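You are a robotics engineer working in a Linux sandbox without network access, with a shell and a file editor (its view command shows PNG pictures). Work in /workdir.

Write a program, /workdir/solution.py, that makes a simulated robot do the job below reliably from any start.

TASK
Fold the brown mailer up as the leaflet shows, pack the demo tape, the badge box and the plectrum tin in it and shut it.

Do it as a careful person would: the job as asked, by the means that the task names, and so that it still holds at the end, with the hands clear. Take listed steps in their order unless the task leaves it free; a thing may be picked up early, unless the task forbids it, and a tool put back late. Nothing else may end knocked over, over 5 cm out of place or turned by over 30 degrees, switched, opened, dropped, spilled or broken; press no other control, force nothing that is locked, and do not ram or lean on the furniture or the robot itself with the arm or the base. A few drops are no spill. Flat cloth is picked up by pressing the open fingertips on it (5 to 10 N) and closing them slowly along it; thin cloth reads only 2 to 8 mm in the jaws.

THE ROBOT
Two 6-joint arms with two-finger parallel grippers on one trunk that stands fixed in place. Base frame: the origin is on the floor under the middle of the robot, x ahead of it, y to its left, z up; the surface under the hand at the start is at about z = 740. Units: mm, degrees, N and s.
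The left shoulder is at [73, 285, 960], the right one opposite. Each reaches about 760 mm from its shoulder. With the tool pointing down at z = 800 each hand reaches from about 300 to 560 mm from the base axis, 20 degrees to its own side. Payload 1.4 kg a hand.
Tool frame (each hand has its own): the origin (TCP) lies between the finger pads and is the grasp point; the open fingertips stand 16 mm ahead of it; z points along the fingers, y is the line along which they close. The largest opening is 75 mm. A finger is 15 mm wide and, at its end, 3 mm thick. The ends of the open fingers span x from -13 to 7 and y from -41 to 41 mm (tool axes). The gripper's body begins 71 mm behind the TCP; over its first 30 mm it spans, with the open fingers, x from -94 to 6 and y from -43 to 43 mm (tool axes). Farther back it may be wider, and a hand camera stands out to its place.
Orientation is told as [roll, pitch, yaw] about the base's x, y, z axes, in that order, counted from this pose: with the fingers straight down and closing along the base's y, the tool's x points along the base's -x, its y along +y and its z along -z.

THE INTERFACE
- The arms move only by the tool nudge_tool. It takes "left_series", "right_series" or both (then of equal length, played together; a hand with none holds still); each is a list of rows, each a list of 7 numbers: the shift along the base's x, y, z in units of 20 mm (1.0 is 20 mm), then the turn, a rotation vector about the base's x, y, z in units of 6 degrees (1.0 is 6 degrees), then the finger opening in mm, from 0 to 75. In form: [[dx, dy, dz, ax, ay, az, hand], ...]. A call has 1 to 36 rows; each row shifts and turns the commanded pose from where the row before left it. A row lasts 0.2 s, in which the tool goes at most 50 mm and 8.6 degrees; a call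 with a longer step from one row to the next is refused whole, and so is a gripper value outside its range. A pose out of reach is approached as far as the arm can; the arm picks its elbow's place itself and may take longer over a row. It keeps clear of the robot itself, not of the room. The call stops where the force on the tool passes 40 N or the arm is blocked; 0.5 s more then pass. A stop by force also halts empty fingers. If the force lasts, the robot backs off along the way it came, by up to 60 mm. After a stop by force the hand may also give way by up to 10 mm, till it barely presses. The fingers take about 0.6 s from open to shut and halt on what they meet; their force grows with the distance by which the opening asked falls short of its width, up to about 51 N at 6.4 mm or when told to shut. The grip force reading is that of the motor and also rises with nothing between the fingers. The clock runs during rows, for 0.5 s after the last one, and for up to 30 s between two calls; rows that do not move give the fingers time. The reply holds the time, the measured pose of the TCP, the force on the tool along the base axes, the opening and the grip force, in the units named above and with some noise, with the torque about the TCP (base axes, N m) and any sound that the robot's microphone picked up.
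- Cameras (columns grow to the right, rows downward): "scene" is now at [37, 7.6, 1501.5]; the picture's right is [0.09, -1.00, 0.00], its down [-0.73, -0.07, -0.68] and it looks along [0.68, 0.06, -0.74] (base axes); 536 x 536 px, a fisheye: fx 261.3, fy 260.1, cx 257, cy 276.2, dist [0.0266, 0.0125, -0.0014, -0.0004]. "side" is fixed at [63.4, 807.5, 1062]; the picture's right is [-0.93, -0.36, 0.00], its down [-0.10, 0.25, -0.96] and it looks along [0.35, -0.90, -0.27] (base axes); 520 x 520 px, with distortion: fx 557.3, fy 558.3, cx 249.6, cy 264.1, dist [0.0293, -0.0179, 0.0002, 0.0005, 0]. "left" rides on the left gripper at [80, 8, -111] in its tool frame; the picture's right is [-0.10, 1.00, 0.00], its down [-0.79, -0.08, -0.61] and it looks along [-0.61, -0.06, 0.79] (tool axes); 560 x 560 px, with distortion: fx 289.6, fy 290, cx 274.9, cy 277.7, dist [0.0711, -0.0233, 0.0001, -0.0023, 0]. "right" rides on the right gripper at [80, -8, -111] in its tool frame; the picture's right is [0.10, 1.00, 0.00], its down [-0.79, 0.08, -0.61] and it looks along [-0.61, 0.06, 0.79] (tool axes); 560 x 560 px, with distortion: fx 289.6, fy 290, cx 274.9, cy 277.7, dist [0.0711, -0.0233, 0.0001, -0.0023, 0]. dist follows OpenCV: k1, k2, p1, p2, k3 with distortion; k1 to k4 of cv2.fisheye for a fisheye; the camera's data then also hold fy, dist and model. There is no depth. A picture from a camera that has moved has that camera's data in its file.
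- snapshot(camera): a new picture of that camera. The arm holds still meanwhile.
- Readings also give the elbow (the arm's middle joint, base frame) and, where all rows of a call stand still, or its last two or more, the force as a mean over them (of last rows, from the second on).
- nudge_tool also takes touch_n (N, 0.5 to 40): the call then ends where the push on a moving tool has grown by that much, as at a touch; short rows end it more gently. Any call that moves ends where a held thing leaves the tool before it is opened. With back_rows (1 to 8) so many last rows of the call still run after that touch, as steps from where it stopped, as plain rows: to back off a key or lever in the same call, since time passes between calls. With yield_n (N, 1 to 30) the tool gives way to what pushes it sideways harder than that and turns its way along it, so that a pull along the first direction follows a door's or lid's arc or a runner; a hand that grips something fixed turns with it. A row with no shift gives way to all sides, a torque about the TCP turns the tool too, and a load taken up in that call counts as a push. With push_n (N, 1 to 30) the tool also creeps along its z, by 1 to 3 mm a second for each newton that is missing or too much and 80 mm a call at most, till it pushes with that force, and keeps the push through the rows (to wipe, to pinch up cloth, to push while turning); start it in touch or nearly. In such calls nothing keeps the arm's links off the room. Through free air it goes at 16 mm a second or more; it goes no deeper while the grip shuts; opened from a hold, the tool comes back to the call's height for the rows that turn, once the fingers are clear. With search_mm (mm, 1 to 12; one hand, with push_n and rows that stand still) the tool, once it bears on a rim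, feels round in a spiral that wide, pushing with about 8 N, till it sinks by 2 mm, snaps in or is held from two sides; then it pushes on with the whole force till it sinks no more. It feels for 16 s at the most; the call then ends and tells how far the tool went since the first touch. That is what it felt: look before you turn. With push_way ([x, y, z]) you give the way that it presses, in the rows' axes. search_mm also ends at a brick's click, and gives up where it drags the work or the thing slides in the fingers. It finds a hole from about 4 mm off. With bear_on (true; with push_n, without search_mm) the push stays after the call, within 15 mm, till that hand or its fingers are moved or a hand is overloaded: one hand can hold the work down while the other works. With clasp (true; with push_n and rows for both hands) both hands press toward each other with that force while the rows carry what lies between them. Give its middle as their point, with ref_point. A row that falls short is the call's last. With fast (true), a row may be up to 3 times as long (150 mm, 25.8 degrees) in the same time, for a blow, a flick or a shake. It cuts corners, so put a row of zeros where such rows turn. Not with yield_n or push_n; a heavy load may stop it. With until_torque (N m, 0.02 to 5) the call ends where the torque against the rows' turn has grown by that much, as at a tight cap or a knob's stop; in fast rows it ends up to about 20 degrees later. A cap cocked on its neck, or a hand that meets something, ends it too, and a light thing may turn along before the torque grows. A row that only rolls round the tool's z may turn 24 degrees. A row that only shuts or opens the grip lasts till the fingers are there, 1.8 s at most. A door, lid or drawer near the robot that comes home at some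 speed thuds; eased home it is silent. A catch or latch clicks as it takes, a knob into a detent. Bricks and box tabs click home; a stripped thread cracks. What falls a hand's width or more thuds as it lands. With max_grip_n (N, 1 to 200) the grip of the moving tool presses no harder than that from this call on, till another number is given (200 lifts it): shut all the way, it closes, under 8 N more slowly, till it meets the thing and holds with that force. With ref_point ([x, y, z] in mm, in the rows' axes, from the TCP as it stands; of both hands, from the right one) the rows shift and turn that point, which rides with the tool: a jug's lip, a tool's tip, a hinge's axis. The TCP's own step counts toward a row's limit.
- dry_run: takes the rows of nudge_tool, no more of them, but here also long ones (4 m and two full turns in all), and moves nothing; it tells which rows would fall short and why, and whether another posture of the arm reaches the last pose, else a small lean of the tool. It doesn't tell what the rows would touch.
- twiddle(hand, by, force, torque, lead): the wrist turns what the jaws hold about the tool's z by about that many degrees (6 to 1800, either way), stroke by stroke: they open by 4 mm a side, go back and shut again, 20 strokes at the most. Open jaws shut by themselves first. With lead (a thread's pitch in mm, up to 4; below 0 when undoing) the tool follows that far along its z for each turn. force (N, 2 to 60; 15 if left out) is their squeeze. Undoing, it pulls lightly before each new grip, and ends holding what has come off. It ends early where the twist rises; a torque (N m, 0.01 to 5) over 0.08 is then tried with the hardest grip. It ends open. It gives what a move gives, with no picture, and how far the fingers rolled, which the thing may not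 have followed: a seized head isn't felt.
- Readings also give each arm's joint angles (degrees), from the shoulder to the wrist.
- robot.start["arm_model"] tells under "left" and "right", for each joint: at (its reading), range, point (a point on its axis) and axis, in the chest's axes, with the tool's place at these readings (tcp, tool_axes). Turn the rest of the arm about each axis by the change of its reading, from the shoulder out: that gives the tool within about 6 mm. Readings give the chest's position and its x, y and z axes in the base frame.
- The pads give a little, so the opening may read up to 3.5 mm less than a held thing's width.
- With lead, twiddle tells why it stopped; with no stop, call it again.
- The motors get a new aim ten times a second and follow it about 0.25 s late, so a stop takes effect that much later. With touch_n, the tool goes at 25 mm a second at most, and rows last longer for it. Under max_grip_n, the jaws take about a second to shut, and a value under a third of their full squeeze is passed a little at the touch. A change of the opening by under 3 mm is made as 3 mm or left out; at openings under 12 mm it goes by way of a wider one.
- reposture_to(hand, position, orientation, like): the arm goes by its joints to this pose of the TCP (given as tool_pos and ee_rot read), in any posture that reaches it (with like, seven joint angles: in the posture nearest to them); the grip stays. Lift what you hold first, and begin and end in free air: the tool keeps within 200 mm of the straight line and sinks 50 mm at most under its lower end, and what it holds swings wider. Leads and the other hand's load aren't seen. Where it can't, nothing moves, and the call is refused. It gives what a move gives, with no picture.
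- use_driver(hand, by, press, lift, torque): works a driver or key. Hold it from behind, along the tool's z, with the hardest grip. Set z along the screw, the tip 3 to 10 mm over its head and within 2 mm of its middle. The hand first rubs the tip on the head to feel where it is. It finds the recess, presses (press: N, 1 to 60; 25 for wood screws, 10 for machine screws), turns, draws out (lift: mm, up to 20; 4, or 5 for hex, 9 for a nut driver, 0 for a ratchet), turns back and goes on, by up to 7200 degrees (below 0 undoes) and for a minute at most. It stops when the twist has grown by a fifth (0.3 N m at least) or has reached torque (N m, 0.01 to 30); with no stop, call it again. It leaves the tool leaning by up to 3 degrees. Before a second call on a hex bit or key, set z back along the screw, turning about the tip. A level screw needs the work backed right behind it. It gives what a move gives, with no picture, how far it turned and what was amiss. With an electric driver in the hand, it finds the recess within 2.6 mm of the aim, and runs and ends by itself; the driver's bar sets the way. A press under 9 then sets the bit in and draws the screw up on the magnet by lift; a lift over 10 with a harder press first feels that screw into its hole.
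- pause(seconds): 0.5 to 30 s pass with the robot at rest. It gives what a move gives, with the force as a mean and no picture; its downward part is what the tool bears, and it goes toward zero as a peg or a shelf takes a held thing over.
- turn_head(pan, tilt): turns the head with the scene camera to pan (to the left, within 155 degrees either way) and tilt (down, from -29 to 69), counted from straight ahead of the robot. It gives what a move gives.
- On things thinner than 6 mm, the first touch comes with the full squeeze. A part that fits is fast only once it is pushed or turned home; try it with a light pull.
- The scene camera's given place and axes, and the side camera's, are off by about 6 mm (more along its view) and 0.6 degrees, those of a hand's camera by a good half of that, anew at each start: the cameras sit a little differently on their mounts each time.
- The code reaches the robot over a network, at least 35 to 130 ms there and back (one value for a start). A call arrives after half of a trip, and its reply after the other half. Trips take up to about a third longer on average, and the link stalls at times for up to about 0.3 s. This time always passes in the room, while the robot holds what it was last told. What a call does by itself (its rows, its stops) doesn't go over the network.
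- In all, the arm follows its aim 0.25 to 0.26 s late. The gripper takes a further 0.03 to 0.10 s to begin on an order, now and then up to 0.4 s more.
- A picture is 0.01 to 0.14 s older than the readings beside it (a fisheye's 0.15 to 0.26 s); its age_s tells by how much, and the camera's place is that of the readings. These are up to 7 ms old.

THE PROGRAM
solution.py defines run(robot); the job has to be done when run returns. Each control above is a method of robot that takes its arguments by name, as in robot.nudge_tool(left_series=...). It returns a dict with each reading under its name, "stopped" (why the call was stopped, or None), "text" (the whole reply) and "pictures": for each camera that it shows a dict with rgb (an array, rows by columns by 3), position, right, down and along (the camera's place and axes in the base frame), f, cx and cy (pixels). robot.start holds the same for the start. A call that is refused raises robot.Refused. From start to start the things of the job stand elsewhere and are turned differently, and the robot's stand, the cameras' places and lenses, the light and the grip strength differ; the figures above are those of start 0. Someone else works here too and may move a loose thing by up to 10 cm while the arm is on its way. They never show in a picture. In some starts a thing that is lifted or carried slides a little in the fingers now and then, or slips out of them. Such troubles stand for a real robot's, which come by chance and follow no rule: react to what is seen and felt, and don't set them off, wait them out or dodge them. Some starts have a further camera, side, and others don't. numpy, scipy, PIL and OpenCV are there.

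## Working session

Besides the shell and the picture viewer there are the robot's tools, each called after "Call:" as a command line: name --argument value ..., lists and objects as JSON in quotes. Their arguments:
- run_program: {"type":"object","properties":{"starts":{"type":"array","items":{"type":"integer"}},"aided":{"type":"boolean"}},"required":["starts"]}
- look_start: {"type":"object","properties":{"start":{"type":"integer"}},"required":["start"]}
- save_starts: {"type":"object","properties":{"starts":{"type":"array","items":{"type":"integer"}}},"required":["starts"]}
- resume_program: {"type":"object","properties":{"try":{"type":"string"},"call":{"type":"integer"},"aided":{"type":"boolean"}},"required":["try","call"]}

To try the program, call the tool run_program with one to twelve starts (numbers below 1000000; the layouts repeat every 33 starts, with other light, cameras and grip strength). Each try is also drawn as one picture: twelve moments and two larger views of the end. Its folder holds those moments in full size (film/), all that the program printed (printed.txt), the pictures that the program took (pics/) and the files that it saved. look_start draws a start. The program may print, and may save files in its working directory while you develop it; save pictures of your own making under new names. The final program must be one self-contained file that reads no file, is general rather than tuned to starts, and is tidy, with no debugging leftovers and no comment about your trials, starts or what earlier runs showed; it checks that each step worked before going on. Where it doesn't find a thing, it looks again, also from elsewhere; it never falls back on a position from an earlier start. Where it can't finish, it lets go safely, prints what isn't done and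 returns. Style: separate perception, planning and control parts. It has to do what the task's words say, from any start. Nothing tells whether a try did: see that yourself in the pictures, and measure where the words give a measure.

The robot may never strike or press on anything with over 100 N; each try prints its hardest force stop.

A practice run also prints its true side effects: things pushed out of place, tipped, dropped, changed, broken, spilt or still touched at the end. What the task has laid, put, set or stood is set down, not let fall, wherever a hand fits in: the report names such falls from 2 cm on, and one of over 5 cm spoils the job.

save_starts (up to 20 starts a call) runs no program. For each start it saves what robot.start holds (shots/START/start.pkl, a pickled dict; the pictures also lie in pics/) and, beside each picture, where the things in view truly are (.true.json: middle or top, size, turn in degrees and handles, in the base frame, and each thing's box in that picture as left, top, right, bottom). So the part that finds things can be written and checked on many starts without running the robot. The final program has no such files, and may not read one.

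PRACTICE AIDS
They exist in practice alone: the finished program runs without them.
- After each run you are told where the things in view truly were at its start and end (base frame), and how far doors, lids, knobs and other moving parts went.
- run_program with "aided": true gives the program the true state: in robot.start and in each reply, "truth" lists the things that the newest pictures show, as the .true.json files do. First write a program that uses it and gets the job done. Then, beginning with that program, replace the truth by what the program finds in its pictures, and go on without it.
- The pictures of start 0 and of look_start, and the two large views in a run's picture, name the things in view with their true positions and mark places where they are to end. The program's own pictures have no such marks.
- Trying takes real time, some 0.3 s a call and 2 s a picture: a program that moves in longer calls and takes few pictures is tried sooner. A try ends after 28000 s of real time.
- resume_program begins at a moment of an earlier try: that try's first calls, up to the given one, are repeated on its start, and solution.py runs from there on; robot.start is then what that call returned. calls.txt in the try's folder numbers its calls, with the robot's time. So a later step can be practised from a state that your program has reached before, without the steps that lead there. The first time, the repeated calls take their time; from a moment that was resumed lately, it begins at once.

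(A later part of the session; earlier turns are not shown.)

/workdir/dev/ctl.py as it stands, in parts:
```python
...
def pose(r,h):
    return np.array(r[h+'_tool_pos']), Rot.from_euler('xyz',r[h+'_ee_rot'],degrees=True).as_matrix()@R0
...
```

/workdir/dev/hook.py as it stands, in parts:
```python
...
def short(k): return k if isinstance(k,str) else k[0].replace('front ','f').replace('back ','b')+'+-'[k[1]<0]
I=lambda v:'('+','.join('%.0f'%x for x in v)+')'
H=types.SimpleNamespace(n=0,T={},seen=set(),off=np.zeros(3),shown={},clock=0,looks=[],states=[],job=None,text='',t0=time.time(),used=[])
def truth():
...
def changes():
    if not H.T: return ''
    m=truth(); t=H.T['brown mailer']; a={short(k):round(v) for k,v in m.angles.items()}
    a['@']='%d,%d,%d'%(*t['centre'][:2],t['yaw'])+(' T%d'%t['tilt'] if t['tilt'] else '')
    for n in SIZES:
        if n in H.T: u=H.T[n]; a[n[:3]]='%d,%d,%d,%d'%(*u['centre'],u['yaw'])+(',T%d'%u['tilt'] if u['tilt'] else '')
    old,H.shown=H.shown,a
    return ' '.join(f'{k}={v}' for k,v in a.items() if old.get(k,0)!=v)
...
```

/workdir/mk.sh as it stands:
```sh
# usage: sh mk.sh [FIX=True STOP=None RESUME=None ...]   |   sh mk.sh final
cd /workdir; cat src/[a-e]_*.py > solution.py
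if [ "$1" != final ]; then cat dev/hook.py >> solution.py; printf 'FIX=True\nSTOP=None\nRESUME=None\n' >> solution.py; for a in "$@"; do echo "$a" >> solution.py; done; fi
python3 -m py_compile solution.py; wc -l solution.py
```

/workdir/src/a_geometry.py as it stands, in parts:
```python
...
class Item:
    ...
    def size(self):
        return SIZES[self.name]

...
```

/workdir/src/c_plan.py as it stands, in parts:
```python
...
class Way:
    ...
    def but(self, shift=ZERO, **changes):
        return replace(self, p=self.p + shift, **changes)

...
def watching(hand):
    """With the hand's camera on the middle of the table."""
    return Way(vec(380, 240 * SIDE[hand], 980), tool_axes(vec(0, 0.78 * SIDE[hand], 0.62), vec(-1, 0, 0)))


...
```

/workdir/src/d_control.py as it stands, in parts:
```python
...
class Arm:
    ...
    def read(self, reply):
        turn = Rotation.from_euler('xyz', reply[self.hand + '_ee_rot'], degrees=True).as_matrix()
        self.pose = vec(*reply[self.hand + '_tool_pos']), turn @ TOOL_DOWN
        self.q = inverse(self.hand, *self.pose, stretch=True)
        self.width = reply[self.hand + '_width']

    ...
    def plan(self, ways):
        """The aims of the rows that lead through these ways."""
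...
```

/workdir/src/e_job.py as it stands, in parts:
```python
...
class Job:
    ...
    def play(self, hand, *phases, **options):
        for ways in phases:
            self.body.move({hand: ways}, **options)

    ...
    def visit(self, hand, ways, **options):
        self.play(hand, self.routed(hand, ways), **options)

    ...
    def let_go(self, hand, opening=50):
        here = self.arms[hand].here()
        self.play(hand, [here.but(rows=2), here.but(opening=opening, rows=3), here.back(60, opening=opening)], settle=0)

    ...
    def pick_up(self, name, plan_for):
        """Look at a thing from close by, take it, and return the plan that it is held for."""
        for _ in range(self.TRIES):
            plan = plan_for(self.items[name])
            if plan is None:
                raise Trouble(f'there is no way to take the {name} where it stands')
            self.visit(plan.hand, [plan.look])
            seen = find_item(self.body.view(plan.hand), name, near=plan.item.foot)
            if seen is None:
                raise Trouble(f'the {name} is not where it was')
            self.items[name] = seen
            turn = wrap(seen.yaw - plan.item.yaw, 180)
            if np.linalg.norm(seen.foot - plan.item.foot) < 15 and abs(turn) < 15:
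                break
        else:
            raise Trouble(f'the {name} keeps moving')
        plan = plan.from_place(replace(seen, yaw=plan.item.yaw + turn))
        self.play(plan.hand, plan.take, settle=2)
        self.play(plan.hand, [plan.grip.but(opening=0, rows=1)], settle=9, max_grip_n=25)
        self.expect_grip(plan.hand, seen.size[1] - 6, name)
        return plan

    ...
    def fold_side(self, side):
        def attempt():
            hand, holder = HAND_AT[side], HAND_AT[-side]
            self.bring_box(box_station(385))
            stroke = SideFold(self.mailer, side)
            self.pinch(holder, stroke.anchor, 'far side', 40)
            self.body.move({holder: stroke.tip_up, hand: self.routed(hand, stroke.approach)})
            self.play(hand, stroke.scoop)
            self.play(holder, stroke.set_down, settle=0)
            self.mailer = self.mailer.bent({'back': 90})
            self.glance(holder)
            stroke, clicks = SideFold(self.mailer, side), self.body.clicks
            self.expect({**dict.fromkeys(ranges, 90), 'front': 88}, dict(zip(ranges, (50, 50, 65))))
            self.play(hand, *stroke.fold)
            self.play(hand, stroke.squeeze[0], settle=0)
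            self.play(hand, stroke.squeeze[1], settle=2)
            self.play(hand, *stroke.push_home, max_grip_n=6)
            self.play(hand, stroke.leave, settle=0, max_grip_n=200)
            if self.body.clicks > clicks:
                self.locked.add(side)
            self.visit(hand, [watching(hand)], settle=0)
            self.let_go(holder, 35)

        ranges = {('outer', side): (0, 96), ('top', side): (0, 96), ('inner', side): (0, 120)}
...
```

```bash
cd /workdir; cat > lg.sh <<'E'
# usage: sh lg.sh run start 'from pattern' [lines]
sed -n "/$3/,\$p" /workdir/runs/$1_start$2/log.txt | sed -E 's/ (fear|bear)[+-]\+[0-9]+//g; s/-0([,)])/0\1/g; s/; the commanded pose.*//' | cut -c1-170 | head -${4:-40}
E
for s in 31 2 3; do echo "=== $s"; sh lg.sh 073 $s 'make room' 200 | grep -v 'scene (' | awk '/demo|dem=|Start|GIV|carry|grip|take/' | head -26; done
```

```text
=== 31
68 take r(315,-91,2) F(1,0,1) e(2,-2,-2) r(0,0,0) w75.0  
69 grip r(314,-91,3) F(0,-1,0) e(1,-2,-2) r(0,0,0) w48.7 bad=356,-341,749,90 
70 carry r(314,-90,36) F(0,0,0) e(2,-1,-1) r(0,0,0) w48.7 bad=358,-341,783,90 
71 carry r(443,-84,36) F(0,-1,0) e(1,-2,-1) r(0,0,0) w48.7 bad=370,-471,782,-180,T1 
72 carry r(443,-83,3) F(0,0,2) e(1,-1,-2) r(0,0,0) w48.7 bad=371,-471,749,-180 
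77 ITEM demo tape left (-1,2,0) 
78 take l(-333,130,44) F(1,0,0) e(0,-2,-2) r(0,0,0) w75.0  
79 grip l(-333,131,45) F(0,-3,0) e(0,-2,-2) r(0,0,0) w27.0  
80 carry l(-333,129,74) F(1,0,-2) e(0,-3,-5) r(0,0,0) w16.7 dem=532,316,803,-54,T1 
Starting over: the left hand has no hold of the demo tape.
81 back_out l(-346,124,134) F(1,2,-1) e(0,0,-2) r(0,0,0) w41.9 dem=531,316,775,-54 
85 ITEM demo tape left (0,1,-1) 
86 take l(-332,127,45) F(0,1,0) e(0,-2,-2) r(0,0,0) w74.7  
87 grip l(-332,129,47) F(0,1,0) e(0,0,0) r(0,0,0) w26.7  
88 carry l(-332,126,74) F(1,0,-1) e(0,-3,-5) r(-1,0,0) w16.7 dem=528,314,798,-54,T1 
Starting over: the left hand has no hold of the demo tape.
89 back_out l(-343,120,134) F(0,1,0) e(2,-1,-3) r(0,0,0) w41.5 dem=551,330,748,-55,T90 
93 ITEM demo tape left none 
Starting over: the demo tape is not where it was.
97 ITEM demo tape left none 
Starting over: the demo tape is not where it was.
GIVING UP make room for it it did not work in 4 attempts
END @=425,-23,-86 dem=551,330,748,-55,T90 bad=371,-471,749,-180 ple=563,-209,748,96 sim 164 real 233
=== 2
125 ITEM demo tape left (1,1,-1) 
126 take l(-342,-207,47) F(0,0,1) e(3,-3,0) r(-1,0,0) w74.9  
127 grip l(-343,-207,47) F(0,-1,0) e(2,-3,0) r(-1,0,0) w26.9  
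128 carry l(-345,-203,81) F(0,-1,-1) e(0,1,2) r(0,0,0) w0.0 dem=289,224,775,-53,T1 
Starting over: the left hand has no hold of the demo tape.
129 back_out l(-344,-205,139) F(0,-1,-2) e(0,-1,0) r(0,0,0) w0.0 dem=289,225,775,-53 
133 ITEM demo tape left (1,1,-1) 
134 take l(-334,-206,46) F(0,0,1) e(3,-2,-1) r(0,0,0) w74.9  
135 grip l(-334,-207,46) F(0,1,1) e(3,-3,0) r(-1,0,0) w26.9  
136 carry l(-337,-207,79) F(1,0,-1) e(0,-2,0) r(0,0,0) w16.8 dem=289,223,805,-54 
Starting over: the left hand has no hold of the demo tape.
137 back_out l(-337,-206,139) F(0,-1,-2) e(0,-1,1) r(0,0,0) w41.6 dem=289,223,775,-54 
141 ITEM demo tape left (2,1,-1) 
142 take l(-334,-205,48) F(0,0,0) e(1,-2,1) r(0,0,0) w74.5  
143 grip l(-335,-205,48) F(-2,0,0) e(1,-3,1) r(0,0,0) w26.6  
144 carry l(-335,-204,80) F(0,-1,-2) e(1,-1,1) r(0,0,0) w16.8 dem=291,221,805,-56,T1 
Starting over: the left hand has no hold of the demo tape.
145 back_out l(-336,-203,142) F(0,-1,0) e(0,-1,3) r(0,0,0) w41.6 dem=300,208,775,-54 
149 ITEM demo tape left (0,2,0) 
150 take l(-326,-190,48) F(1,0,1) e(2,-2,1) r(0,0,0) w74.5  
151 grip l(-327,-190,48) F(0,1,0) e(1,-2,1) r(0,0,0) w26.6  
152 carry l(-327,-189,79) F(0,0,-2) e(1,-1,0) r(0,0,0) w16.8 dem=299,206,806,-54,T1 
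Starting over: the left hand has no hold of the demo tape.
153 back_out l(-326,-189,142) F(0,0,0) e(1,-2,3) r(0,0,0) w41.6 dem=308,194,775,-54 
GIVING UP make room for it it did not work in 4 attempts
END @=305,-168,-119 dem=308,194,775,-54 bad=287,-526,749,32 ple=479,-536,748,40 sim 269 real 366
=== 3
124 take r(400,95,5) F(0,1,1) e(0,-3,1) r(0,0,0) w74.9  
125 grip r(400,95,6) F(-1,-2,1) e(0,-3,1) r(0,0,0) w48.6 bad=416,-448,749,152 
126 carry r(400,96,35) F(0,0,-1) e(0,-2,-2) r(0,0,0) w48.6 bad=417,-448,779,152 
127 carry r(428,93,37) F(-1,-2,0) e(0,-2,0) r(0,0,0) w48.6 bad=412,-474,780,179 
128 carry r(427,92,5) F(0,1,4) e(-1,-2,0) r(0,0,0) w48.6 bad=411,-474,749,179 
134 take r(241,97,3) F(0,1,0) e(0,-4,-1) r(0,0,0) w74.6  
135 grip r(241,98,3) F(0,0,0) e(-1,-3,-1) r(0,0,0) w41.3 ple=427,-290,749,143 
136 carry r(241,98,34) F(0,0,0) e(0,-3,-1) r(0,0,0) w41.3 ple=427,-290,780,143 
137 carry r(423,212,33) F(-1,-3,1) e(-1,-2,-2) r(0,0,0) w41.3 ple=533,-475,780,179 
138 carry r(422,212,2) F(-1,0,3) e(-2,-3,-2) r(0,0,0) w41.3 ple=532,-475,748,179 
143 ITEM demo tape left (-2,2,1) 
144 take l(-296,146,46) F(0,1,0) e(0,0,-1) r(0,0,0) w74.9  
145 grip l(-296,146,46) F(0,2,0) e(-1,0,0) r(0,0,0) w26.9  
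146 carry l(-296,143,74) F(0,0,-1) e(-1,-3,-5) r(0,0,0) w16.6 dem=493,246,802,-115,T1 
Starting over: the left hand has no hold of the demo tape.
147 back_out l(-296,145,136) F(1,-1,0) e(0,-1,-2) r(0,0,0) w41.6 dem=492,245,775,-115 
151 ITEM demo tape left (-2,2,1) 
152 take l(-295,142,46) F(0,0,0) e(0,0,-1) r(0,0,0) w74.6  
153 grip l(-296,142,45) F(0,-3,0) e(0,-1,-1) r(0,0,0) w23.4  
154 carry l(-296,140,75) F(0,0,-2) e(-1,-2,-3) r(0,0,0) w16.6 dem=490,245,805,-115 
Starting over: the left hand has no hold of the demo tape.
155 back_out l(-295,142,137) F(0,1,-1) e(0,-1,-2) r(0,0,0) w41.6 dem=490,245,775,-115 
159 ITEM demo tape left (-2,3,1) 
160 take l(-297,139,47) F(0,0,0) e(-1,-1,0) r(0,0,0) w74.6  
161 grip l(-297,139,46) F(1,0,0) e(-1,-1,0) r(0,0,0) w26.6  
162 carry l(-297,137,74) F(0,0,-1) e(-1,-3,-5) r(-1,0,0) w16.6 dem=486,246,802,-114 
```

```bash
cd /workdir; grep CAL runs/073_start*/log.txt | cut -c1-150; for s in 0 ; do echo "=== $s"; sh lg.sh 073 $s 'roll the left' 70; done
```

```text
runs/073_start0/log.txt:59 CAL 7 [-0.3 -1.8  0. ] left [-0.   0.4  0.3  1.4 -0.1  2.8] [10.6  1.2 -0. ] right [ 0.2  0.3 -0.1  0.6  1.   2.5] [ 4.7 -2
runs/073_start1/log.txt:59 CAL 9 [4.8 0.3 0. ] left [ 0.1 -0.3  0.3 -1.4  1.  -1.1] [-0.7 -2.  -3. ] right [-0.1  0.2  0.1  0.8 -1.1 -1.8] [10.8  0.2 
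runs/073_start2/log.txt:60 CAL 5 [-2.5 -0.6  0. ] left [-0.1  0.5 -0.   5.9 -0.1  0.4] [20.9  1.6 -4.5] right [ 0.4 -0.3  0.3 -1.9  0.1  2.3] [-7.3 -3
runs/073_start2/log.txt:117 CAL 7 [-2.8 -0.8  0. ] left [ 0.1  0.6 -0.1  6.1 -0.2  0.7] [21.2  2.4 -4.6] right [ 0.5 -0.2  0.2 -1.9  0.2  2.3] [-7.5 -
runs/073_start3/log.txt:59 CAL 5 [-1.9  3.4  0. ] left [ 0.7  0.1  0.2  0.7  3.6 -1.7] [ 0.3 -3.2 -0.9] right [ 0.4  0.2  0.1  2.3 -0.9 -2.6] [13.   0
runs/073_start3/log.txt:115 CAL 14 [-2.6  3.8  0. ] left [ 0.8  0.1  0.2  0.8  3.6 -1.8] [ 1.  -2.5 -0.8] right [ 0.5  0.2  0.1  2.4 -0.8 -2.2] [12.6 
runs/073_start31/log.txt:59 CAL 7 [ 1.1 -0.7  0. ] left [ 0.2  0.1 -0.1  1.5  1.  -0.2] [ 6.9 -1.6 -2.3] right [ 0.2  0.1 -0.2  2.1  0.7  1.5] [ 9.4 -
runs/073_start4/log.txt:59 CAL 9 [4.7 1.6 0. ] left [-0.3  0.2 -0.   2.6 -0.6 -1.9] [14.2 -1.  -4.2] right [-0.1 -0.1  0.1 -1.9 -1.9 -2.6] [-2.2 -1.4 
=== 0
== 200 roll the left wall sim 386 real 656
201 drag r(401,-33,363) F(0,2,2) e(1,2,4) r(1,-1,0) w0.0  
202 pinch l(-2,-59,49) F(0,-1,0) e(-2,0,1) r(0,0,0) w50.0  
203 pinch l(-2,-59,48) F(-2,-1,1) e(-2,-1,1) r(0,0,0) w2.5 back=77 
204 track l(-2,-58,49) F(-2,-1,0) e(-1,-2,1) r(0,0,0) w2.5 back=76 @=382,1,-90 T1 
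205 let_go l(-3,-59,107) F(0,0,0) e(-3,0,-1) r(0,0,0) w49.5 @=382,1,-90 
209 SURVEY 870/943=0.92 0.2s d (2,0,0) fear--8  
210 pinch r(89,42,52) F(0,1,0) e(1,0,-2) r(0,0,0) w40.0  
211 pinch r(88,42,52) F(1,-1,0) e(1,0,-2) r(0,0,0) w2.0 bear+=90 @=382,0,-90 
212 approach r(94,28,46) F(-1,1,1) e(1,0,-2) r(0,-1,0) w2.0 l(-277,-6,79) F(0,0,1) e(-1,-1,-1) r(0,0,0) w0.0 back=90 outer+=8 @=383,-1,-90 T8 
213 scoop l(-221,-5,15) F(-1,1,-1) e(-2,-1,1) r(0,0,0) w0.0  
214 set_down r(88,26,44) F(-1,0,10) e(2,-1,-4) r(-1,0,-1) w2.0 back=91 bear+=91 outer+=1 outer-=9 top-=5 inner-=4 @=383,-1,-90 
216 GLANCE 212/272=0.78 0.1s d (-1,1,0) fear--8 outer--9  
217 fold l(-87,17,125) F(0,1,1) e(-1,-2,1) r(0,0,0) w56.2 bear+=90 fear-=90 bear-=90 outer-=90 top-=7 inner-=6 @=384,-1,-91 
218 fold l(-52,20,94) F(-2,0,1) e(-5,0,-2) r(0,1,0) w56.2 top-=57 inner-=13 
219 fold l(-58,21,37) F(1,0,3) e(0,2,2) r(0,0,0) w34.8 top-=66 inner-=83 
220 squeeze l(-80,22,28) F(0,0,2) e(0,2,4) r(1,0,0) w26.0 inner-=96 
221 squeeze l(-88,23,30) F(2,2,-6) e(-2,-1,-4) r(0,0,0) w8.5 bear+=91 top-=65 inner-=115 @=381,1,-90 T1 
222 push_home l(-88,22,27) F(-1,0,0) e(-2,-2,-1) r(0,0,0) w9.0 @=381,1,-90 
223 push_home l(-88,20,22) F(-1,-4,19) e(-2,-4,4) r(-1,0,0) w9.0 bear+=90 top-=66 inner-=114 
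224 push_home l(-90,16,16) F(-2,-4,29) e(-4,-8,-1) r(-2,1,0) w9.0 top-=67 inner-=113 
225 leave l(-79,24,96) F(0,0,-1) e(-4,-2,1) r(0,0,0) w30.0 bear+=91 fear-=87 bear-=88 outer-=58 top-=38 inner-=68 @=380,1,-89 
226 attempt l(-243,4,239) F(-1,-1,0) e(-2,0,0) r(0,1,0) w30.0 front=85 
227 let_go r(90,2,99) F(-1,2,0) e(2,2,-1) r(0,0,0) w35.0 back=78 bear+=86 inner-=66 
228 pose_both l(-243,4,239) F(0,-1,-1) e(-2,0,0) r(0,0,0) w30.0 r(240,-1,235) F(0,1,1) e(1,3,-4) r(0,0,0) w35.0 bear-=86 outer-=51 
231 SURVEY 779/943=0.83 0.4s d (2,0,0) back-0 fear--8 outer--0 top-+7 inner--4  
232 pinch r(88,40,51) F(0,0,1) e(1,1,-2) r(0,-1,0) w40.0  
233 pinch r(88,40,51) F(0,0,0) e(0,1,-3) r(0,0,0) w2.0 bear+=90 outer+=0 
234 approach r(94,29,46) F(-1,1,1) e(0,0,-3) r(0,-1,0) w2.0 l(-276,-9,79) F(0,1,-1) e(0,-2,-1) r(0,0,0) w0.0 back=90 outer+=8 @=381,0,-90 T8 
235 scoop l(-219,-8,14) F(-1,0,0) e(-1,-1,0) r(0,0,0) w0.0 outer-=50 
236 set_down r(89,25,43) F(0,1,9) e(2,-2,-5) r(-1,0,0) w2.0 back=91 outer+=0 @=381,1,-90 
238 GLANCE 265/294=0.90 0.1s d (-1,0,-1) fear--8 top-+7  
239 fold l(-84,19,124) F(0,1,-1) e(1,-3,1) r(-1,0,-1) w56.2 bear-=87 
240 fold l(-51,14,88) F(-1,0,1) e(-5,-7,-8) r(-2,1,0) w56.2 bear-=88 top-=43 inner-=75 
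241 fold l(-53,52,76) F(-2,-2,12) e(4,34,41) r(9,-1,3) w35.2 bear+=88 fear-=93 outer-=52 @=383,2,-92 
242 squeeze l(-70,57,76) F(-3,-3,16) e(9,40,52) r(11,-3,3) w26.5 back=92 @=383,2,-92 T1 
243 squeeze l(-66,57,77) F(2,3,5) e(22,37,43) r(9,-6,1) w0.0 back=91 bear+=89 bear-=91 outer-=54 top-=39 inner-=79 @=382,1,-91 
244 push_home l(-65,56,76) F(-2,-4,14) e(23,37,48) r(10,-6,1) w0.0  
245 push_home l(-67,54,68) F(-2,-9,26) e(20,38,50) r(11,-6,2) w0.0 lid=-50 bear+=88 outer-=55 top-=34 inner-=83 @=383,2,-92 
246 push_home l(-67,51,64) F(-4,-12,34) e(20,34,47) r(11,-5,2) w0.0 bear-=92 
247 leave l(-83,42,98) F(-1,0,0) e(-4,1,3) r(0,1,0) w30.0 bear+=96 fear-=82 bear-=87 outer-=43 top-=38 inner-=66 @=370,-5,-84 
248 attempt l(-245,35,238) F(0,0,0) e(-1,-1,0) r(0,0,0) w30.0 front=86 
249 let_go r(83,3,99) F(-1,2,-1) e(0,2,-1) r(0,0,0) w35.0 back=78 bear+=86 bear-=86 
253 SURVEY 714/807=0.88 0.4s d (2,0,0) back+0 outer-+1 top--10 inner-+9  
254 drag r(387,-78,363) F(0,1,1) e(1,2,4) r(1,-1,0) w35.0  
255 pinch l(-3,-59,50) F(0,0,1) e(-2,-1,2) r(0,0,0) w50.0  
256 pinch l(-3,-59,49) F(-1,-1,0) e(-2,-2,1) r(0,0,0) w2.5 back=77 
257 track l(-3,-57,50) F(2,0,0) e(-2,-2,2) r(0,0,0) w2.5 back=76 @=381,0,-90 T1 
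258 let_go l(-4,-60,109) F(-1,0,-1) e(-2,-2,2) r(0,0,0) w50.5 back=75 @=382,0,-90 
262 SURVEY 750/875=0.86 0.1s d (1,1,0) top--10 inner-+10  
263 pinch r(87,40,52) F(1,-1,0) e(1,-1,-2) r(0,0,0) w40.0  
264 pinch r(88,40,53) F(0,-1,0) e(1,-1,-2) r(0,0,0) w2.0 bear+=90 @=382,1,-90 
265 approach r(94,28,46) F(-2,1,1) e(1,-1,-2) r(0,-1,0) w2.0 l(-277,-6,82) F(0,0,1) e(0,-3,2) r(0,0,-1) w0.0 back=90 outer+=8 @=381,-1,-90 T8 
266 scoop l(-220,-4,16) F(-1,0,0) e(-1,-1,2) r(0,0,0) w0.0  
267 set_down r(88,25,43) F(-1,-1,10) e(2,-2,-4) r(-1,0,0) w2.0 back=91 outer+=0 @=383,0,-91 
269 GLANCE 243/269=0.90 0.1s d (-1,0,0) top--10 inner-+10  
270 fold l(-83,16,127) F(0,1,0) e(3,-4,3) r(0,0,-1) w56.5 bear-=87 
271 fold l(-49,13,90) F(-1,-1,0) e(-2,-8,-6) r(-2,1,-1) w56.5 top-=42 inner-=76 
272 fold l(-57,49,74) F(-2,-1,12) e(0,32,40) r(9,0,3) w35.0 bear+=89 fear-=92 outer-=47 top-=43 inner-=77 @=385,1,-92 
273 squeeze l(-74,55,75) F(-3,-4,15) e(5,38,51) r(11,-2,3) w26.0 fear-=93 
274 squeeze l(-67,57,77) F(2,4,6) e(20,35,43) r(9,-5,1) w0.0 bear+=90 bear-=94 outer-=48 top-=41 inner-=78 @=382,0,-90 
275 push_home l(-67,57,76) F(-2,-2,12) e(21,34,48) r(10,-6,2) w0.0 inner-=79 
276 push_home l(-70,55,68) F(-3,-8,24) e(18,34,50) r(11,-5,2) w0.0 lid=-52 outer-=49 top-=36 inner-=83 @=383,0,-91 
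277 push_home l(-71,52,64) F(-3,-11,32) e(17,32,47) r(11,-4,2) w0.0 bear+=89 bear-=95 
278 leave l(-83,44,99) F(0,-1,-2) e(-4,-1,4) r(0,1,0) w30.0 bear+=98 fear-=84 bear-=86 outer-=40 top-=38 inner-=66 @=370,-7,-83 
279 attempt l(-248,39,239) F(1,0,1) e(-2,-1,1) r(0,0,0) w30.0 front=85 lid=-51 
280 let_go r(80,2,100) F(0,1,-1) e(0,2,0) r(0,0,0) w35.0 back=78 bear+=86 
284 SURVEY 725/824=0.88 0.4s d (1,0,0) back+0 outer-+0 top--22 inner-+22  
GIVING UP roll the left wall it did not work in 3 attempts
285 pose_both l(-413,8,366) F(0,0,-1) e(-2,-2,7) r(0,0,0) w30.0 r(386,-85,363) F(0,1,0) e(3,2,4) r(1,-1,0) w35.0  
```

```bash
cd /workdir; for s in 4 1; do echo "=== $s"; sh lg.sh 073 $s 'roll the left' 200 | grep -E 'set_down|GLANCE|fold|squeeze|push_home|leave' | head -11; done; grep -n "def side\|push_home\|def sidew\|astride" dev/st.py | head
```

```text
=== 4
230 set_down r(88,22,46) F(1,-1,10) e(1,-3,-2) r(0,0,0) w2.2 back=91 bear+=90 outer+=1 outer-=10 top-=6 inner-=5 @=381,-2,-91 
232 GLANCE 124/274=0.45 0.2s d (0,0,0) outer--10  
233 fold l(-86,13,123) F(-2,1,0) e(0,-2,0) r(0,0,0) w56.2 bear+=89 fear-=90 bear-=90 outer-=90 top-=7 inner-=6 @=382,-2,-92 
234 fold l(-51,16,91) F(-3,0,2) e(-4,-1,-5) r(0,1,1) w56.2 top-=59 inner-=13 
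235 fold l(-58,18,36) F(1,0,2) e(0,2,1) r(1,0,0) w34.4 top-=66 inner-=84 
236 squeeze l(-80,17,24) F(1,0,4) e(0,2,0) r(1,0,0) w25.9 fear-=89 outer-=89 top-=65 inner-=98 
237 squeeze l(-87,19,27) F(2,2,-3) e(0,-2,-7) r(0,0,0) w8.5 bear+=90 fear-=90 outer-=90 top-=68 inner-=112 @=379,-1,-90 T1 
238 push_home l(-88,18,25) F(1,0,0) e(0,-3,-3) r(0,0,0) w9.2 @=379,-2,-90 
239 push_home l(-88,16,21) F(0,-2,19) e(0,-5,3) r(0,0,0) w9.2  
240 push_home l(-91,11,13) F(0,-3,28) e(-3,-10,-4) r(-2,1,0) w9.2 top-=69 inner-=111 
241 leave l(-80,21,94) F(0,0,-2) e(-3,-2,-1) r(0,0,0) w30.7 bear+=91 fear-=88 bear-=88 outer-=58 top-=40 inner-=66 @=378,-2,-89 
=== 1
281 set_down r(87,24,46) F(-1,1,10) e(2,-4,-2) r(-1,0,0) w2.0 back=91 bear+=90 outer+=1 outer-=10 top-=6 inner-=6 @=377,-3,-90 
283 GLANCE 214/269=0.80 0.1s d (-1,2,0) outer--10 top--6  
284 fold l(-83,8,130) F(-1,1,-1) e(2,-5,7) r(-1,-1,-1) w56.4 bear+=88 fear-=90 bear-=90 outer-=90 top-=8 @=381,-1,-92 
285 fold l(-48,10,99) F(-2,-2,2) e(-1,-4,3) r(-1,0,1) w56.4 top-=53 inner-=14 
286 fold l(-57,13,42) F(0,0,4) e(0,-1,8) r(0,0,0) w35.2 bear-=91 top-=64 inner-=82 
287 squeeze l(-80,13,33) F(-1,1,3) e(0,-1,9) r(1,0,1) w25.4 bear-=90 top-=63 inner-=98 @=381,-2,-92 
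288 squeeze l(-88,13,34) F(2,1,-4) e(1,-6,0) r(-1,0,0) w8.3 bear+=89 outer+=0 inner-=116 @=378,-3,-90 
289 push_home l(-88,13,32) F(1,0,0) e(1,-7,4) r(-1,0,0) w8.8 bear+=90 inner-=117 @=377,-3,-90 
290 push_home l(-89,13,23) F(0,0,12) e(0,-7,5) r(0,0,0) w9.1 top-=64 inner-=116 
291 push_home l(-91,11,20) F(-1,-3,25) e(-2,-9,3) r(-1,0,0) w9.1 top-=66 inner-=114 
292 leave l(-76,19,101) F(0,-1,-1) e(2,-3,6) r(-1,-1,0) w29.5 bear+=91 outer+=1 fear-=87 bear-=88 outer-=51 top-=37 inner-=68 @=376,-3,-89 
154:def side_wall(b,s):
185:def side_tool(m,s,t,f): c,n=cs(f); return hand(m.way('base',s*cs(t)[1],-n*cs(t)[0],c*cs(t)[0]),m.way('base',0,-1))
```

```bash
cd /workdir; ls dev runs | head -120 | tr '\n' ' '; grep -l "click" runs/*/log.txt | tr '\n' ' '
```

```text
dev: base.py cam.py ctl.py e1.py e2.py e3.py e4.py e5.py e6.py e7.py e8.py e9.py flat.py g1.py geo.py hook.py kin.py kin_.py st.py  runs: 003_start0 004_start0 005_start24 006_start31 007_start31 008_start31 009_start31 010_start21 010_start31 011_start31 012_start31 013_start31 014_start31 015_start31 016_start31 017_start31 018_start31 019_start31 020_start31 021_start31 022_start31 023_start31 024_start31 025_start31 026_start31 027_start31 028_start31 029_start31 030_start31 031_start31 032_start31 033_start31 034_start31 035_start31 036_start31 037_start31 038_start31 039_start31 040_start31 041_start31 042_start31 043_start31 044_start31 045_start31 046_start31 047_start31 048_start31 049_start31 050_start31 051_start31 052_start31 053_start31 054_start31 055_start31 056_start31 057_start31 058_start31 059_start31 060_start31 061_start31 062_start31 063_start31 064_start31 065_start31 066_start31 067_start31 068_start31 069_start0 069_start13 069_start21 069_start31 069_start4 069_start9 070_start0 070_start13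 070_start31 070_start4 071_start13 072_start13 073_start0 073_start1 073_start2 073_start3 073_start31 073_start4 runs/049_start31/log.txt runs/051_start31/log.txt runs/070_start13/log.txt 
```

```bash
cd /workdir; sed -n 154,184p dev/st.py | cut -c1-260; for r in 049 051; do echo == $r; grep -B9 -A3 click runs/${r}_start31/log.txt | cut -c1-190; done
```

```text
def side_wall(b,s):
    m=b.truth(); h,hl=HAND[-s],HAND[s]; c,n=cs(20)
    if m.ang['inner',-s]>60: anchor=lambda m,**k:Way(m.at('base',-s*87.3,-5,42),hand(m.way('base',0,-n,c),m.way('base',0,-1)),**k)
    else: anchor=lambda m,**k:Way(*m.bent({('bear',-s):90}).pinch(('bear',-s),(-s*117,105),(-s*cs(28)[1],cs(28)[0]),(-s,0)),**k)
    w=anchor(m)
    if not grab(b,hl,w.p,w.R,40): raise Halt
    def tool(t,f=18): c,n=cs(f); return hand(m.way('base',s*cs(t)[1],-n*cs(t)[0],c*cs(t)[0]),m.way('base',0,-1))
    def under(x,z,**k): return Way(m.at('base',s*x,-5,z),tool(55),**k)
    m=m.bent({'back':90})
    b.go(1,**{hl:[anchor(m,F=-5*UP,n=5),anchor(m.tipped(('outer',-s),9),F=-2*UP,n=4,M=.1*m.way('base',0,-s))],h:[under(275,80,w=0,free=True)]})
    b.do(h,[under(262,22),under(255,14,step=8),under(217,14,step=15)],1)
    b.do(hl,[anchor(m,n=4),anchor(m.bent({'back':91}),F=-12*UP,n=5)])
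    m=b.truth()
    shape=lambda a,f,g=None:m.bent({('outer',s):a,('top',s):min(f*.7,70),('inner',s):f-min(f*.7,70)})
    def push(a,f,t,force,y=-5,lean=18,**k):
        mm=shape(a,f); return Way(mm.at(('inner',s),s*215.5,y,-CARD),tool(t,lean),F=force*mm.way(('inner',s),0,0,1),**k)
    pad=np.sign(tool(0)[:,1]@m.way('base',-s,0))
    b.do(h,[push(20,12,55,.5),push(42,15,50,1,5,25),push(66,16,38,1.2,15,35),push(85,22,25,1.2,22,45,w=56,pad=pad,n=6)],1)
    b.do(h,[push(*k,22,45,pad=pad) for k in ((89,48,16,1.5),(89,70,10,2.5))],1)
    def roll(beta,r,t=0,gap=0,force=3):
        cb,sb=cs(beta); x=84.5-r*cb-1.35*sb
        return Way(m.at('base',s*x,22,76-r*sb+1.35*cb),tool(t,45),92+gap-x,F=-force*cb*UP,pad=pad,n=3)
    b.do(h,[roll(3,42,6,4),roll(20,42,3,1),roll(40,44),roll(58,50)],1)
    def at(z,w,f=0,**k): return Way(m.at('base',s*(91.8-max(w,9)/2),22,z),tool(0,45),w,F=-f*UP,at=m.at('base',s*87,-40,75),**k)
    b.do(h,[at(24,26,1,n=3)])
    b.do(h,[at(34,0,0,n=3)],2)
    b.do(h,[at(28,0,0,n=2)],1,max_grip_n=6)
    b.do(h,[at(18,0,8,n=3)],1)
    b.do(h,[at(17,0,18,n=3)],1)
    b.do(h,[at(17,0,0,n=3),at(18,30,n=3),at(95,30)],max_grip_n=200); b.snap(h); print(b.tr())
    b.go(**{h:[park(h)],hl:let_go(b,hl,70,35)+[park(hl)]}); b.snap('scene'); print(b.tr())
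== 049
136 l(-90,-11,40) F(-0,-0,0) e(-3,-6,-2) r(-1,0,0) w39.4 [388 -1 -91] front=85 back=91 lid=-44 outer+?=0 wing+?=-1 bear-=90  
137 l(-91,-10,40) F(-0,-0,1) e(-2,-5,-2) r(-0,0,-0) w8.4 [388 -3 -91] outer-=90 top-=68 inner-=112  
138 l(-95,-10,40) F(1,0,1) e(-2,-5,-2) r(-1,0,-0) w8.4 r(273,-8,79) F(0,-0,0) e(-2,-3,-1) r(-0,-0,0) w0.0 [388 -1 -91 T9] fear+?=90 bear+?=89  
139 r(216,-7,13) F(0,-0,-2) e(-1,-2,-1) r(-0,0,-0) w0.0 [388 -1 -91 T9] lid?=-44  
140 l(-90,-13,39) F(-1,-4,12) e(-2,-5,-3) r(-1,1,-0) w8.4 [390 -1 -91] outer+=10 top+=6 inner+=6  
141 r(84,17,123) F(1,1,0) e(-3,-3,-0) r(-0,1,0) w56.4 [390 0 -90] front?=85 back?=91 fear+=90 bear+=90 outer+=90 top+=8 inner+=7 wing+=-1 top-=69 inner-=111 wing-?=-1  
142 r(49,19,93) F(2,-1,1) e(1,-2,-3) r(-1,-1,-1) w56.4 [390 0 -90] top+=56 inner+=14 top-=68 inner-=112  
143 r(59,21,36) F(0,-1,4) e(1,0,1) r(1,-0,-0) w33.5 [390 0 -90] back=90 top+=95 inner+=53 wing+?=-1  
144 r(81,23,25) F(1,-4,11) e(-1,2,7) r(2,-0,-0) w24.8 [390 0 -90] inner+=67  
146 r(86,19,19) F(0,-0,13) e(-1,0,2) r(0,0,0) w16.4 [392 1 -90] top+=89 inner+=91 top-=69 inner-=111  ['left@5', 'heard: click, click']
148 r(88,19,18) F(-1,-0,17) e(-1,0,3) r(0,0,1) w8.7 [392 1 -90] top+=91 inner+=90  
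149 r(89,16,16) F(-1,-2,21) e(-1,-3,-0) r(-0,-0,1) w8.7 [392 1 -90]   
150 r(89,16,15) F(-0,-1,22) e(-0,-3,-1) r(-1,-0,1) w8.7 [392 1 -90]   
== 051
119 l(-217,-6,13) F(-1,2,-0) e(-1,-1,-1) r(-0,0,0) w0.0 [382 1 -90 T9]   
120 r(87,19,47) F(-1,-0,12) e(-2,-4,-1) r(-1,0,-0) w1.9 [384 1 -89 T1] bear+=91 outer+=1 outer-=10 top-=6 inner-=5  
121 l(-84,15,124) F(-0,0,0) e(1,-3,0) r(-0,-0,-0) w56.4 [386 2 -90] front?=85 back=91 lid?=-44 bear+=90 fear-=90 bear-=90 outer-=90 top-=8 inner-=7 wing-=-1  
122 l(-49,17,92) F(-3,-1,1) e(-4,-2,-4) r(-1,0,0) w56.4 [386 2 -90] top-=58 inner-=14  
123 l(-60,20,36) F(-0,-0,4) e(-3,1,2) r(0,1,-0) w33.5 [386 1 -90] front=86 bear+=89 top-=97 inner-=51 wing-?=-1  
124 l(-82,20,28) F(-1,-3,8) e(-2,2,4) r(1,1,0) w24.5 [386 0 -90] front?=86 bear+=90 outer+=0 inner-=65  
125 l(-90,22,31) F(4,2,-3) e(2,1,-3) r(1,0,-1) w8.4 [385 -3 -89] bear+=91 top-=68 inner-=112  
126 l(-90,22,30) F(1,-2,3) e(2,1,2) r(1,-0,-1) w9.0 [385 -3 -89]   
127 l(-89,22,22) F(1,-2,11) e(2,1,4) r(1,0,-1) w9.3 [385 -3 -89] top-=80 inner-=101  
128 l(-90,20,19) F(1,-4,21) e(2,-1,2) r(0,0,-1) w9.3 [385 -3 -89] inner-=100  ['heard: click, click']
129 l(-83,21,92) F(-0,1,-2) e(-2,-0,-3) r(0,0,0) w29.4 [385 -3 -89] top-=81 inner-=99 wing-=-1  
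[385 -3 -89] 
131 l(-365,-82,209) F(1,1,-1) e(-1,-3,0) r(-0,-0,-0) w29.4 r(354,-92,207) F(-1,-1,-1) e(-1,-1,-1) r(-0,-0,0) w35.0 [385 -3 -89] back?=91  
--
135 l(-96,-10,39) F(1,1,1) e(-2,-4,-3) r(-0,0,-0) w8.7 r(273,-9,79) F(-0,0,2) e(-2,-3,-1) r(-0,0,-0) w0.0 [386 -3 -89 T9] fear+?=90 bear+?=91  
136 r(217,-7,13) F(1,0,-1) e(-0,-1,-1) r(-0,0,0) w0.0 [386 -3 -89 T9] lid?=-44  
137 l(-89,-13,38) F(-2,-3,11) e(-3,-5,-4) r(-1,1,-0) w8.7 [388 -2 -89] outer+=10 top+=6 inner+=5  
138 r(83,16,124) F(1,1,1) e(-3,-3,0) r(-0,1,0) w55.8 [389 -2 -88] front?=88 back?=90 fear+=90 bear+=91 outer+=90 top+=8 inner+=7 wing+=-1 wing-?=-1  
139 r(48,18,93) F(1,0,1) e(2,-2,-4) r(-1,-1,-0) w55.8 [389 -2 -88] top+=57 inner+=14  
140 r(58,20,36) F(0,-0,3) e(1,0,1) r(0,-0,-0) w33.5 [389 -2 -88] back=90 bear+=90 top+=99 inner+=48 wing+?=-1  
141 r(81,21,31) F(2,-3,6) e(1,2,7) r(1,-1,-0) w24.5 [389 -1 -88] inner+=61  
142 r(89,21,34) F(-2,1,-3) e(-2,3,-0) r(1,0,-0) w8.4 [390 1 -88] front=87 back?=90 top+=74 inner+=106  
143 r(89,22,32) F(0,-1,5) e(-2,3,4) r(1,0,-0) w9.3 [389 1 -88]   
144 r(89,21,21) F(-1,-1,9) e(-2,2,3) r(1,-0,0) w9.3 [389 1 -88] front?=87 back=89 top+=84 inner+=96  ['heard: click, click']
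145 r(88,18,18) F(-1,-1,20) e(-2,-1,1) r(0,-0,0) w9.3 [389 1 -88] top+=87 inner+=94  
146 r(81,19,95) F(1,0,-1) e(1,0,-0) r(0,-0,-0) w29.4 [390 1 -88] back?=89 inner+=92 wing+=-1  
[390 1 -88] 
```

```bash
cd /workdir; python3 - <<'E'
exec(open('/workdir/tools/sub.py').read()) if False else None
open('tools/sub.py','w').write('''def sub(f,a,b,n=1):
    f={'a':'src/a_geometry.py','b':'src/b_see.py','c':'src/c_plan.py','d':'src/d_control.py','e':'src/e_job.py','h':'dev/hook.py'}.get(f,f)
    s=open(f).read(); assert s.count(a)>=1,(f,a); assert n==0 or s.count(a)==n,(f,a,s.count(a)); open(f,'w').write(s.replace(a,b))
''')
exec(open('tools/sub.py').read())
sub('e',"""            self.play(hand, stroke.squeeze[1], settle=2)
""","""            self.play(hand, stroke.squeeze[1], settle=2)
            self.let_go(holder, 35)
""")
sub('e',"""            self.visit(hand, [watching(hand)], settle=0)
            self.let_go(holder, 35)
""","")
sub('e',"""        self.play(plan.hand, [plan.grip.but(opening=0, rows=1)], settle=9, max_grip_n=25)
""","""        self.play(plan.hand, [plan.grip.but(opening=seen.size[1] + 14, rows=3)], settle=0)
        self.play(plan.hand, [plan.grip.but(opening=0, rows=1)], settle=9, max_grip_n=25)
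""")
sub('h',"a={short(k):round(v) for k,v in m.angles.items()}","a={short(k):round(v,1) if FINE and k in ('back','front') else round(v) for k,v in m.angles.items()}")
sub('h',"H=types.SimpleNamespace(","FINE=False\nH=types.SimpleNamespace(")
E
sh mk.sh FINE=True "STOP='roll the right wall'" "RESUME=('073_start0',200)" "Job.achieve.__defaults__=(1,)"
```

```text
2277 solution.py
```

Call:
resume_program --try "073_start0" --call 199 --aided true

```text
start 0: the program ran to its end; ended at 446 s after 32 calls; force stops 0; side effects: none; picture: runs/074_start0/film.png
truly, at the start (base frame, mm): brown mailer middle [351.0, -104.0, 741.0], turned -109.0 degrees; demo tape middle [315.0, 322.0, 775.0], turned -53.0 degrees; brown mailer inside top [354.0, -105.0, 743.0], turned -109.0 degrees; badge box middle [414.0, -403.0, 749.0], turned -108.0 degrees; plectrum tin middle [431.0, -503.0, 748.0], turned -37.0 degrees; brown mailer left front ear middle [300.0, 32.0, 741.0], turned to -0.0 degrees (shut 90.0, open 0.0); brown mailer front wall middle [263.0, -74.0, 741.0], turned to 0.0 degrees (shut 90.0, open 0.0); brown mailer left outer wall middle [392.0, 17.0, 741.0], turned to -0.0 degrees (shut 90.0, open 0.0); brown mailer left wall top middle [405.0, 54.0, 741.0], turned to 0.0 degrees (shut 90.0, open 0.0); brown mailer right inner wall middle [284.0, -299.0, 741.0], turned to 0.0 degrees (shut 90.0, open 0.0); brown mailer right wall top middle [296.0, -262.0, 741.0], turned to 0.0 degrees (shut 90.0, open 0.0); brown mailer left inner wall middle [417.0, 92.0, 741.0], turned to 0.0 degrees (shut 90.0, open 0.0); brown mailer right outer wall middle [309.0, -224.0, 741.0], turned to -0.0 degrees (shut 90.0, open 0.0); brown mailer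 right front ear middle [227.0, -181.0, 741.0], turned to -0.0 degrees (shut 90.0, open 0.0); brown mailer right back ear middle [401.0, -240.0, 741.0], turned to 0.0 degrees (shut 90.0, open 0.0); brown mailer left back ear middle [474.0, -27.0, 741.0], turned to 0.0 degrees (shut 90.0, open 0.0)
truly, at the end (base frame, mm): brown mailer middle [388.0, 4.0, 741.0], turned -94.0 degrees; demo tape middle [330.0, 467.0, 775.0], turned -45.0 degrees; brown mailer inside top [392.0, 4.0, 743.0], turned -94.0 degrees; badge box middle [332.0, -466.0, 749.0], turned 0.0 degrees; plectrum tin middle [431.0, -503.0, 748.0], turned -37.0 degrees; brown mailer right lid wing middle [476.0, -109.0, 851.0], turned to -1.3 degrees (shut 90.0, open 0.0); brown mailer right inner wall middle [374.0, -202.0, 742.0], turned to 0.7 degrees (shut 90.0, open 0.0); brown mailer left lid wing middle [490.0, 104.0, 851.0], turned to -0.9 degrees (shut 90.0, open 0.0); brown mailer left wall top middle [393.0, 91.0, 815.0], turned to 85.7 degrees (shut 90.0, open 0.0); brown mailer right wall top middle [377.0, -163.0, 742.0], turned to -0.1 degrees (shut 90.0, open 0.0)
truly, parts that move: brown mailer left front ear turns from 90 (shut) to 0 (open) degrees: -0 at the start, -33.7 to 152.6 on the way, 89.5 at the end; brown mailer front wall turns from 90 (shut) to 0 (open) degrees: 0 at the start, 0 to 148.8 on the way, 87.8 at the end; brown mailer left outer wall turns from 90 (shut) to 0 (open) degrees: -0 at the start, -2.5 to 90.3 on the way, 89.6 at the end; brown mailer left wall top turns from 90 (shut) to 0 (open) degrees: 0 at the start, -0.6 to 85.7 on the way, 85.7 at the end; brown mailer right inner wall turns from 90 (shut) to 0 (open) degrees: 0 at the start, 0 to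 1.5 on the way, 0.7 at the end; brown mailer right wall top turns from 90 (shut) to 0 (open) degrees: 0 at the start, -0.6 to 0.9 on the way, -0.1 at the end; brown mailer left inner wall turns from 90 (shut) to 0 (open) degrees: 0 at the start, 0 to 115.4 on the way, 93.7 at the end; brown mailer right outer wall turns from 90 (shut) to 0 (open) degrees: -0 at the start, -3.3 to 8.6 on the way, 0.6 at the end
```

```bash
cd /workdir; sh lg.sh 074 0 'resumed' 40
```

```text
resumed /workdir/runs/073_start0/steps.pkl roll the left wall
== 200 roll the left wall sim 0 real 485
201 drag r(401,-33,362) F(0,0,-1) e(1,2,4) r(1,0,0) w0.0 front=85.6 back=77.6 lid=-49 fear+=87 bear+=86 wing+=-1 fear-=87 bear-=86 wing-=-1 @=366,2,-90 dem=330,467,775,-4
202 pinch l(-1,-60,48) F(0,0,0) e(-2,-1,0) r(0,0,0) w50.0  
203 pinch l(-1,-59,48) F(1,1,0) e(-1,-1,0) r(0,0,0) w2.5 back=77.1 
204 track l(-2,-58,50) F(-2,-2,0) e(-2,-2,2) r(0,0,0) w2.5 front=85.3 back=76.4 @=382,2,-90 T1 
205 let_go l(0,-61,107) F(-1,-1,-1) e(-3,0,-1) r(0,0,0) w49.8 back=75.4 @=384,3,-91 
209 SURVEY 849/938=0.91 0.2s d (2,0,0) fear--8  
210 pinch r(90,42,52) F(0,0,1) e(2,0,-2) r(0,-1,0) w40.0  
211 pinch r(88,43,53) F(0,0,-1) e(1,1,-2) r(0,0,0) w2.0 back=75.2 bear+=90 @=384,2,-91 
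212 approach r(94,30,46) F(-2,1,1) e(1,1,-2) r(0,0,0) w2.0 l(-278,-10,79) F(0,0,1) e(-1,-1,-1) r(0,0,-1) w0.0 back=90.1 bear+=89 outer+=9 @=385,1,-92 T9 
213 scoop l(-221,-9,14) F(-1,2,-1) e(-2,-2,0) r(0,0,0) w0.0  
214 set_down r(88,26,44) F(0,-1,11) e(3,-1,-4) r(0,-1,0) w2.0 back=91.5 bear+=90 outer+=1 outer-=10 top-=6 inner-=5 @=386,1,-92 
216 GLANCE 209/277=0.75 0.1s d (-1,1,0) fear--8 outer--10  
217 fold l(-85,15,124) F(-1,1,0) e(-1,-3,1) r(-1,0,0) w56.2 back=91.6 bear+=88 fear-=90 bear-=90 outer-=90 top-=8 inner-=6 @=388,2,-93 
218 fold l(-51,19,94) F(-2,0,2) e(-5,0,-2) r(0,0,1) w56.2 top-=57 inner-=13 
219 fold l(-58,22,38) F(0,0,3) e(-1,5,4) r(1,1,0) w34.5 back=91.1 top-=65 inner-=84 @=388,2,-94 
220 squeeze l(-81,21,28) F(0,-1,3) e(-2,4,4) r(1,1,0) w24.8 back=91.2 inner-=98 
221 squeeze l(-89,22,29) F(3,2,-4) e(-1,-1,-5) r(0,0,0) w8.2 bear+=90 inner-=115 @=385,1,-92 T1 
222 let_go r(88,3,97) F(0,1,-1) e(2,2,-3) r(0,0,0) w35.0 front=85.2 back=91.1 bear+=86 @=384,2,-92 T1 
223 push_home l(-88,21,27) F(0,0,1) e(-1,-1,-1) r(0,0,0) w9.0 top-=64 @=385,2,-92 
224 push_home l(-87,20,22) F(-1,-4,20) e(0,-3,4) r(0,0,0) w9.2 front=85.0 back=91.0 top-=72 inner-=108 
225 push_home l(-89,16,14) F(0,-5,29) e(-2,-7,-3) r(-1,1,0) w9.5 front=87.8 top-=85 inner-=95 heard: click, click
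226 leave l(-79,18,94) F(-1,-1,-1) e(-4,1,-1) r(0,0,1) w29.5 back=90.9 top-=86 inner-=94 @=388,4,-94 
227 pose_both inner+=1 
230 SURVEY 773/884=0.87 0.4s d (2,-1,0) back-0 fear--10 outer-+0 top-+10 inner--4  
== 230 roll the right wall sim 442 real 576
231 pose_both l(-393,-85,366) F(0,1,2) e(0,0,7) r(1,1,0) w29.5 r(408,-29,364) F(-1,1,1) e(3,1,5) r(1,-1,0) w35.0  
END front=87.8 back=90.9 lid=-49 fear+=87 bear+=86 outer+=1 inner+=1 wing+=-1 fear-=90 bear-=90 outer-=90 top-=86 inner-=94 wing-=-1 @=388,4,-94 dem=330,467,775,-45 bad=3
```

```bash
cd /workdir; for s in 0 4 1; do echo "=== $s"; sh lg.sh 073 $s 'fold the front' 200 | sed '/fold the back/,$d' | grep -vE 'approach|shove|SURVEY .* d \(.*\) *$' | tail -12; done
```

```text
=== 0
98 attempt r(-25,14,-8) F(1,1,22) e(7,4,-9) r(2,-1,0) w0.0  
101 GLANCE 330/409=0.81 0.1s d (0,-1,0)  
103 catch l(29,-127,-1) F(0,-8,1) e(1,1,1) r(0,0,0) w75.0  
104 lift l(29,-116,38) F(2,-7,0) e(0,0,0) r(0,0,0) w75.0 front=32 
105 start_over l(32,-143,12) F(-1,0,-1) e(3,0,1) r(0,-1,0) w75.0 front=11 
106 fold l(29,-119,2) F(-2,-3,-1) e(0,-2,-1) r(-1,0,0) w0.0 front=13 
107 fold l(29,-59,54) F(1,-3,-2) e(-1,0,-1) r(0,0,0) w0.0 front=89 
108 fold l(29,-16,37) F(0,-4,6) e(-1,-4,2) r(0,0,0) w0.0 front=138 fear+=-6 fear-=-6 
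109 fold l(29,-11,30) F(1,-9,12) e(-1,-7,9) r(0,-1,1) w0.0 front=147 fear+=-25 fear-=-25 
111 leave l(28,-94,93) F(0,-1,-1) e(-1,-1,1) r(0,0,0) w0.0 front=85 fear+=-14 fear-=-14 
112 lift_off r(-32,11,106) F(-2,-1,-1) e(0,2,-3) r(0,0,0) w0.0  
116 SURVEY 630/715=0.88 0.1s d (1,-1,0) front+1  
=== 4
118 start_over l(32,-129,48) F(-1,1,0) e(0,1,1) r(1,0,0) w75.1  
119 catch l(32,-126,-2) F(2,-6,0) e(0,3,1) r(1,0,1) w75.1  
120 lift l(32,-112,37) F(1,-6,0) e(0,4,-1) r(1,0,0) w75.1 front=36 
121 start_over l(34,-144,11) F(-1,1,-2) e(2,0,0) r(0,0,0) w75.1 front=14 
122 fold l(34,-120,3) F(-1,-2,-2) e(2,-2,0) r(0,0,0) w0.0 front=12 
123 fold l(33,-61,55) F(-1,-4,-1) e(1,-1,0) r(0,0,0) w0.0 front=87 @=366,94,180 
124 fold l(33,-17,36) F(-1,-5,5) e(1,-4,1) r(0,0,1) w0.0 front=137 fear+=-4 fear-=-4 
125 fold l(33,-12,28) F(0,-7,12) e(1,-8,8) r(1,-1,1) w0.0 front=146 fear+=-23 fear-=-23 
127 leave l(34,-93,93) F(0,1,0) e(2,0,1) r(0,0,0) w0.0 front=84 fear+=-12 fear-=-12 
128 lift_off r(-27,11,107) F(0,-1,-1) e(0,3,-1) r(0,0,0) w0.0  
129 pose_both l(-7,-145,238) F(1,1,0) e(2,0,-1) r(0,0,0) w0.0 r(-13,338,235) F(2,0,-1) e(-3,2,-4) r(0,1,0) w0.0  
132 SURVEY 597/683=0.87 0.1s d (-3,-1,0) front+1  
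=== 1
170 start_over r(-26,-130,47) F(0,1,-1) e(3,1,-1) r(0,0,0) w74.9  
171 catch r(-29,-124,-2) F(-3,-6,2) e(0,4,1) r(1,0,0) w75.0  
172 lift r(-29,-107,36) F(1,-5,-2) e(0,9,-2) r(2,0,0) w75.0 front=41 
173 start_over r(-30,-142,9) F(1,0,0) e(-1,2,-2) r(0,0,0) w74.9 front=17 
174 fold r(-32,-117,19) F(-2,-11,9) e(-1,-5,15) r(3,0,-2) w3.1 front=20 outer+=1 @=361,-100,5 
175 fold r(-31,-83,57) F(-1,-15,12) e(-1,-27,2) r(-6,0,-1) w2.3 front=62 outer+=0 @=361,-98,4 
177 fold r(-31,-2,46) F(-1,-1,3) e(0,8,12) r(3,1,0) w0.0 front=139 fear+=-10 fear-=-10  <stopped in row 7 (right hand): the held thing left the tool
Starting over: stopped in row 3 (left hand): the arm was blocked
178 back_out l(15,54,37) F(1,-1,0) e(-3,6,-11) r(2,1,0) w0.0 fear+=-7 fear-=-7 @=361,-97,4 
179 back_out r(-31,-58,87) F(0,0,-2) e(-1,-1,-5) r(-1,0,0) w0.0 front=80 fear+=-1 fear-=-1 @=360,-83,3 
180 pose_both l(33,328,226) F(-2,0,0) e(1,6,-13) r(3,-1,0) w0.0 r(7,-159,234) F(-1,1,0) e(0,-1,-4) r(-1,0,0) w0.0  
183 SURVEY 632/684=0.92 0.2s d (-2,1,0) front+0  
```

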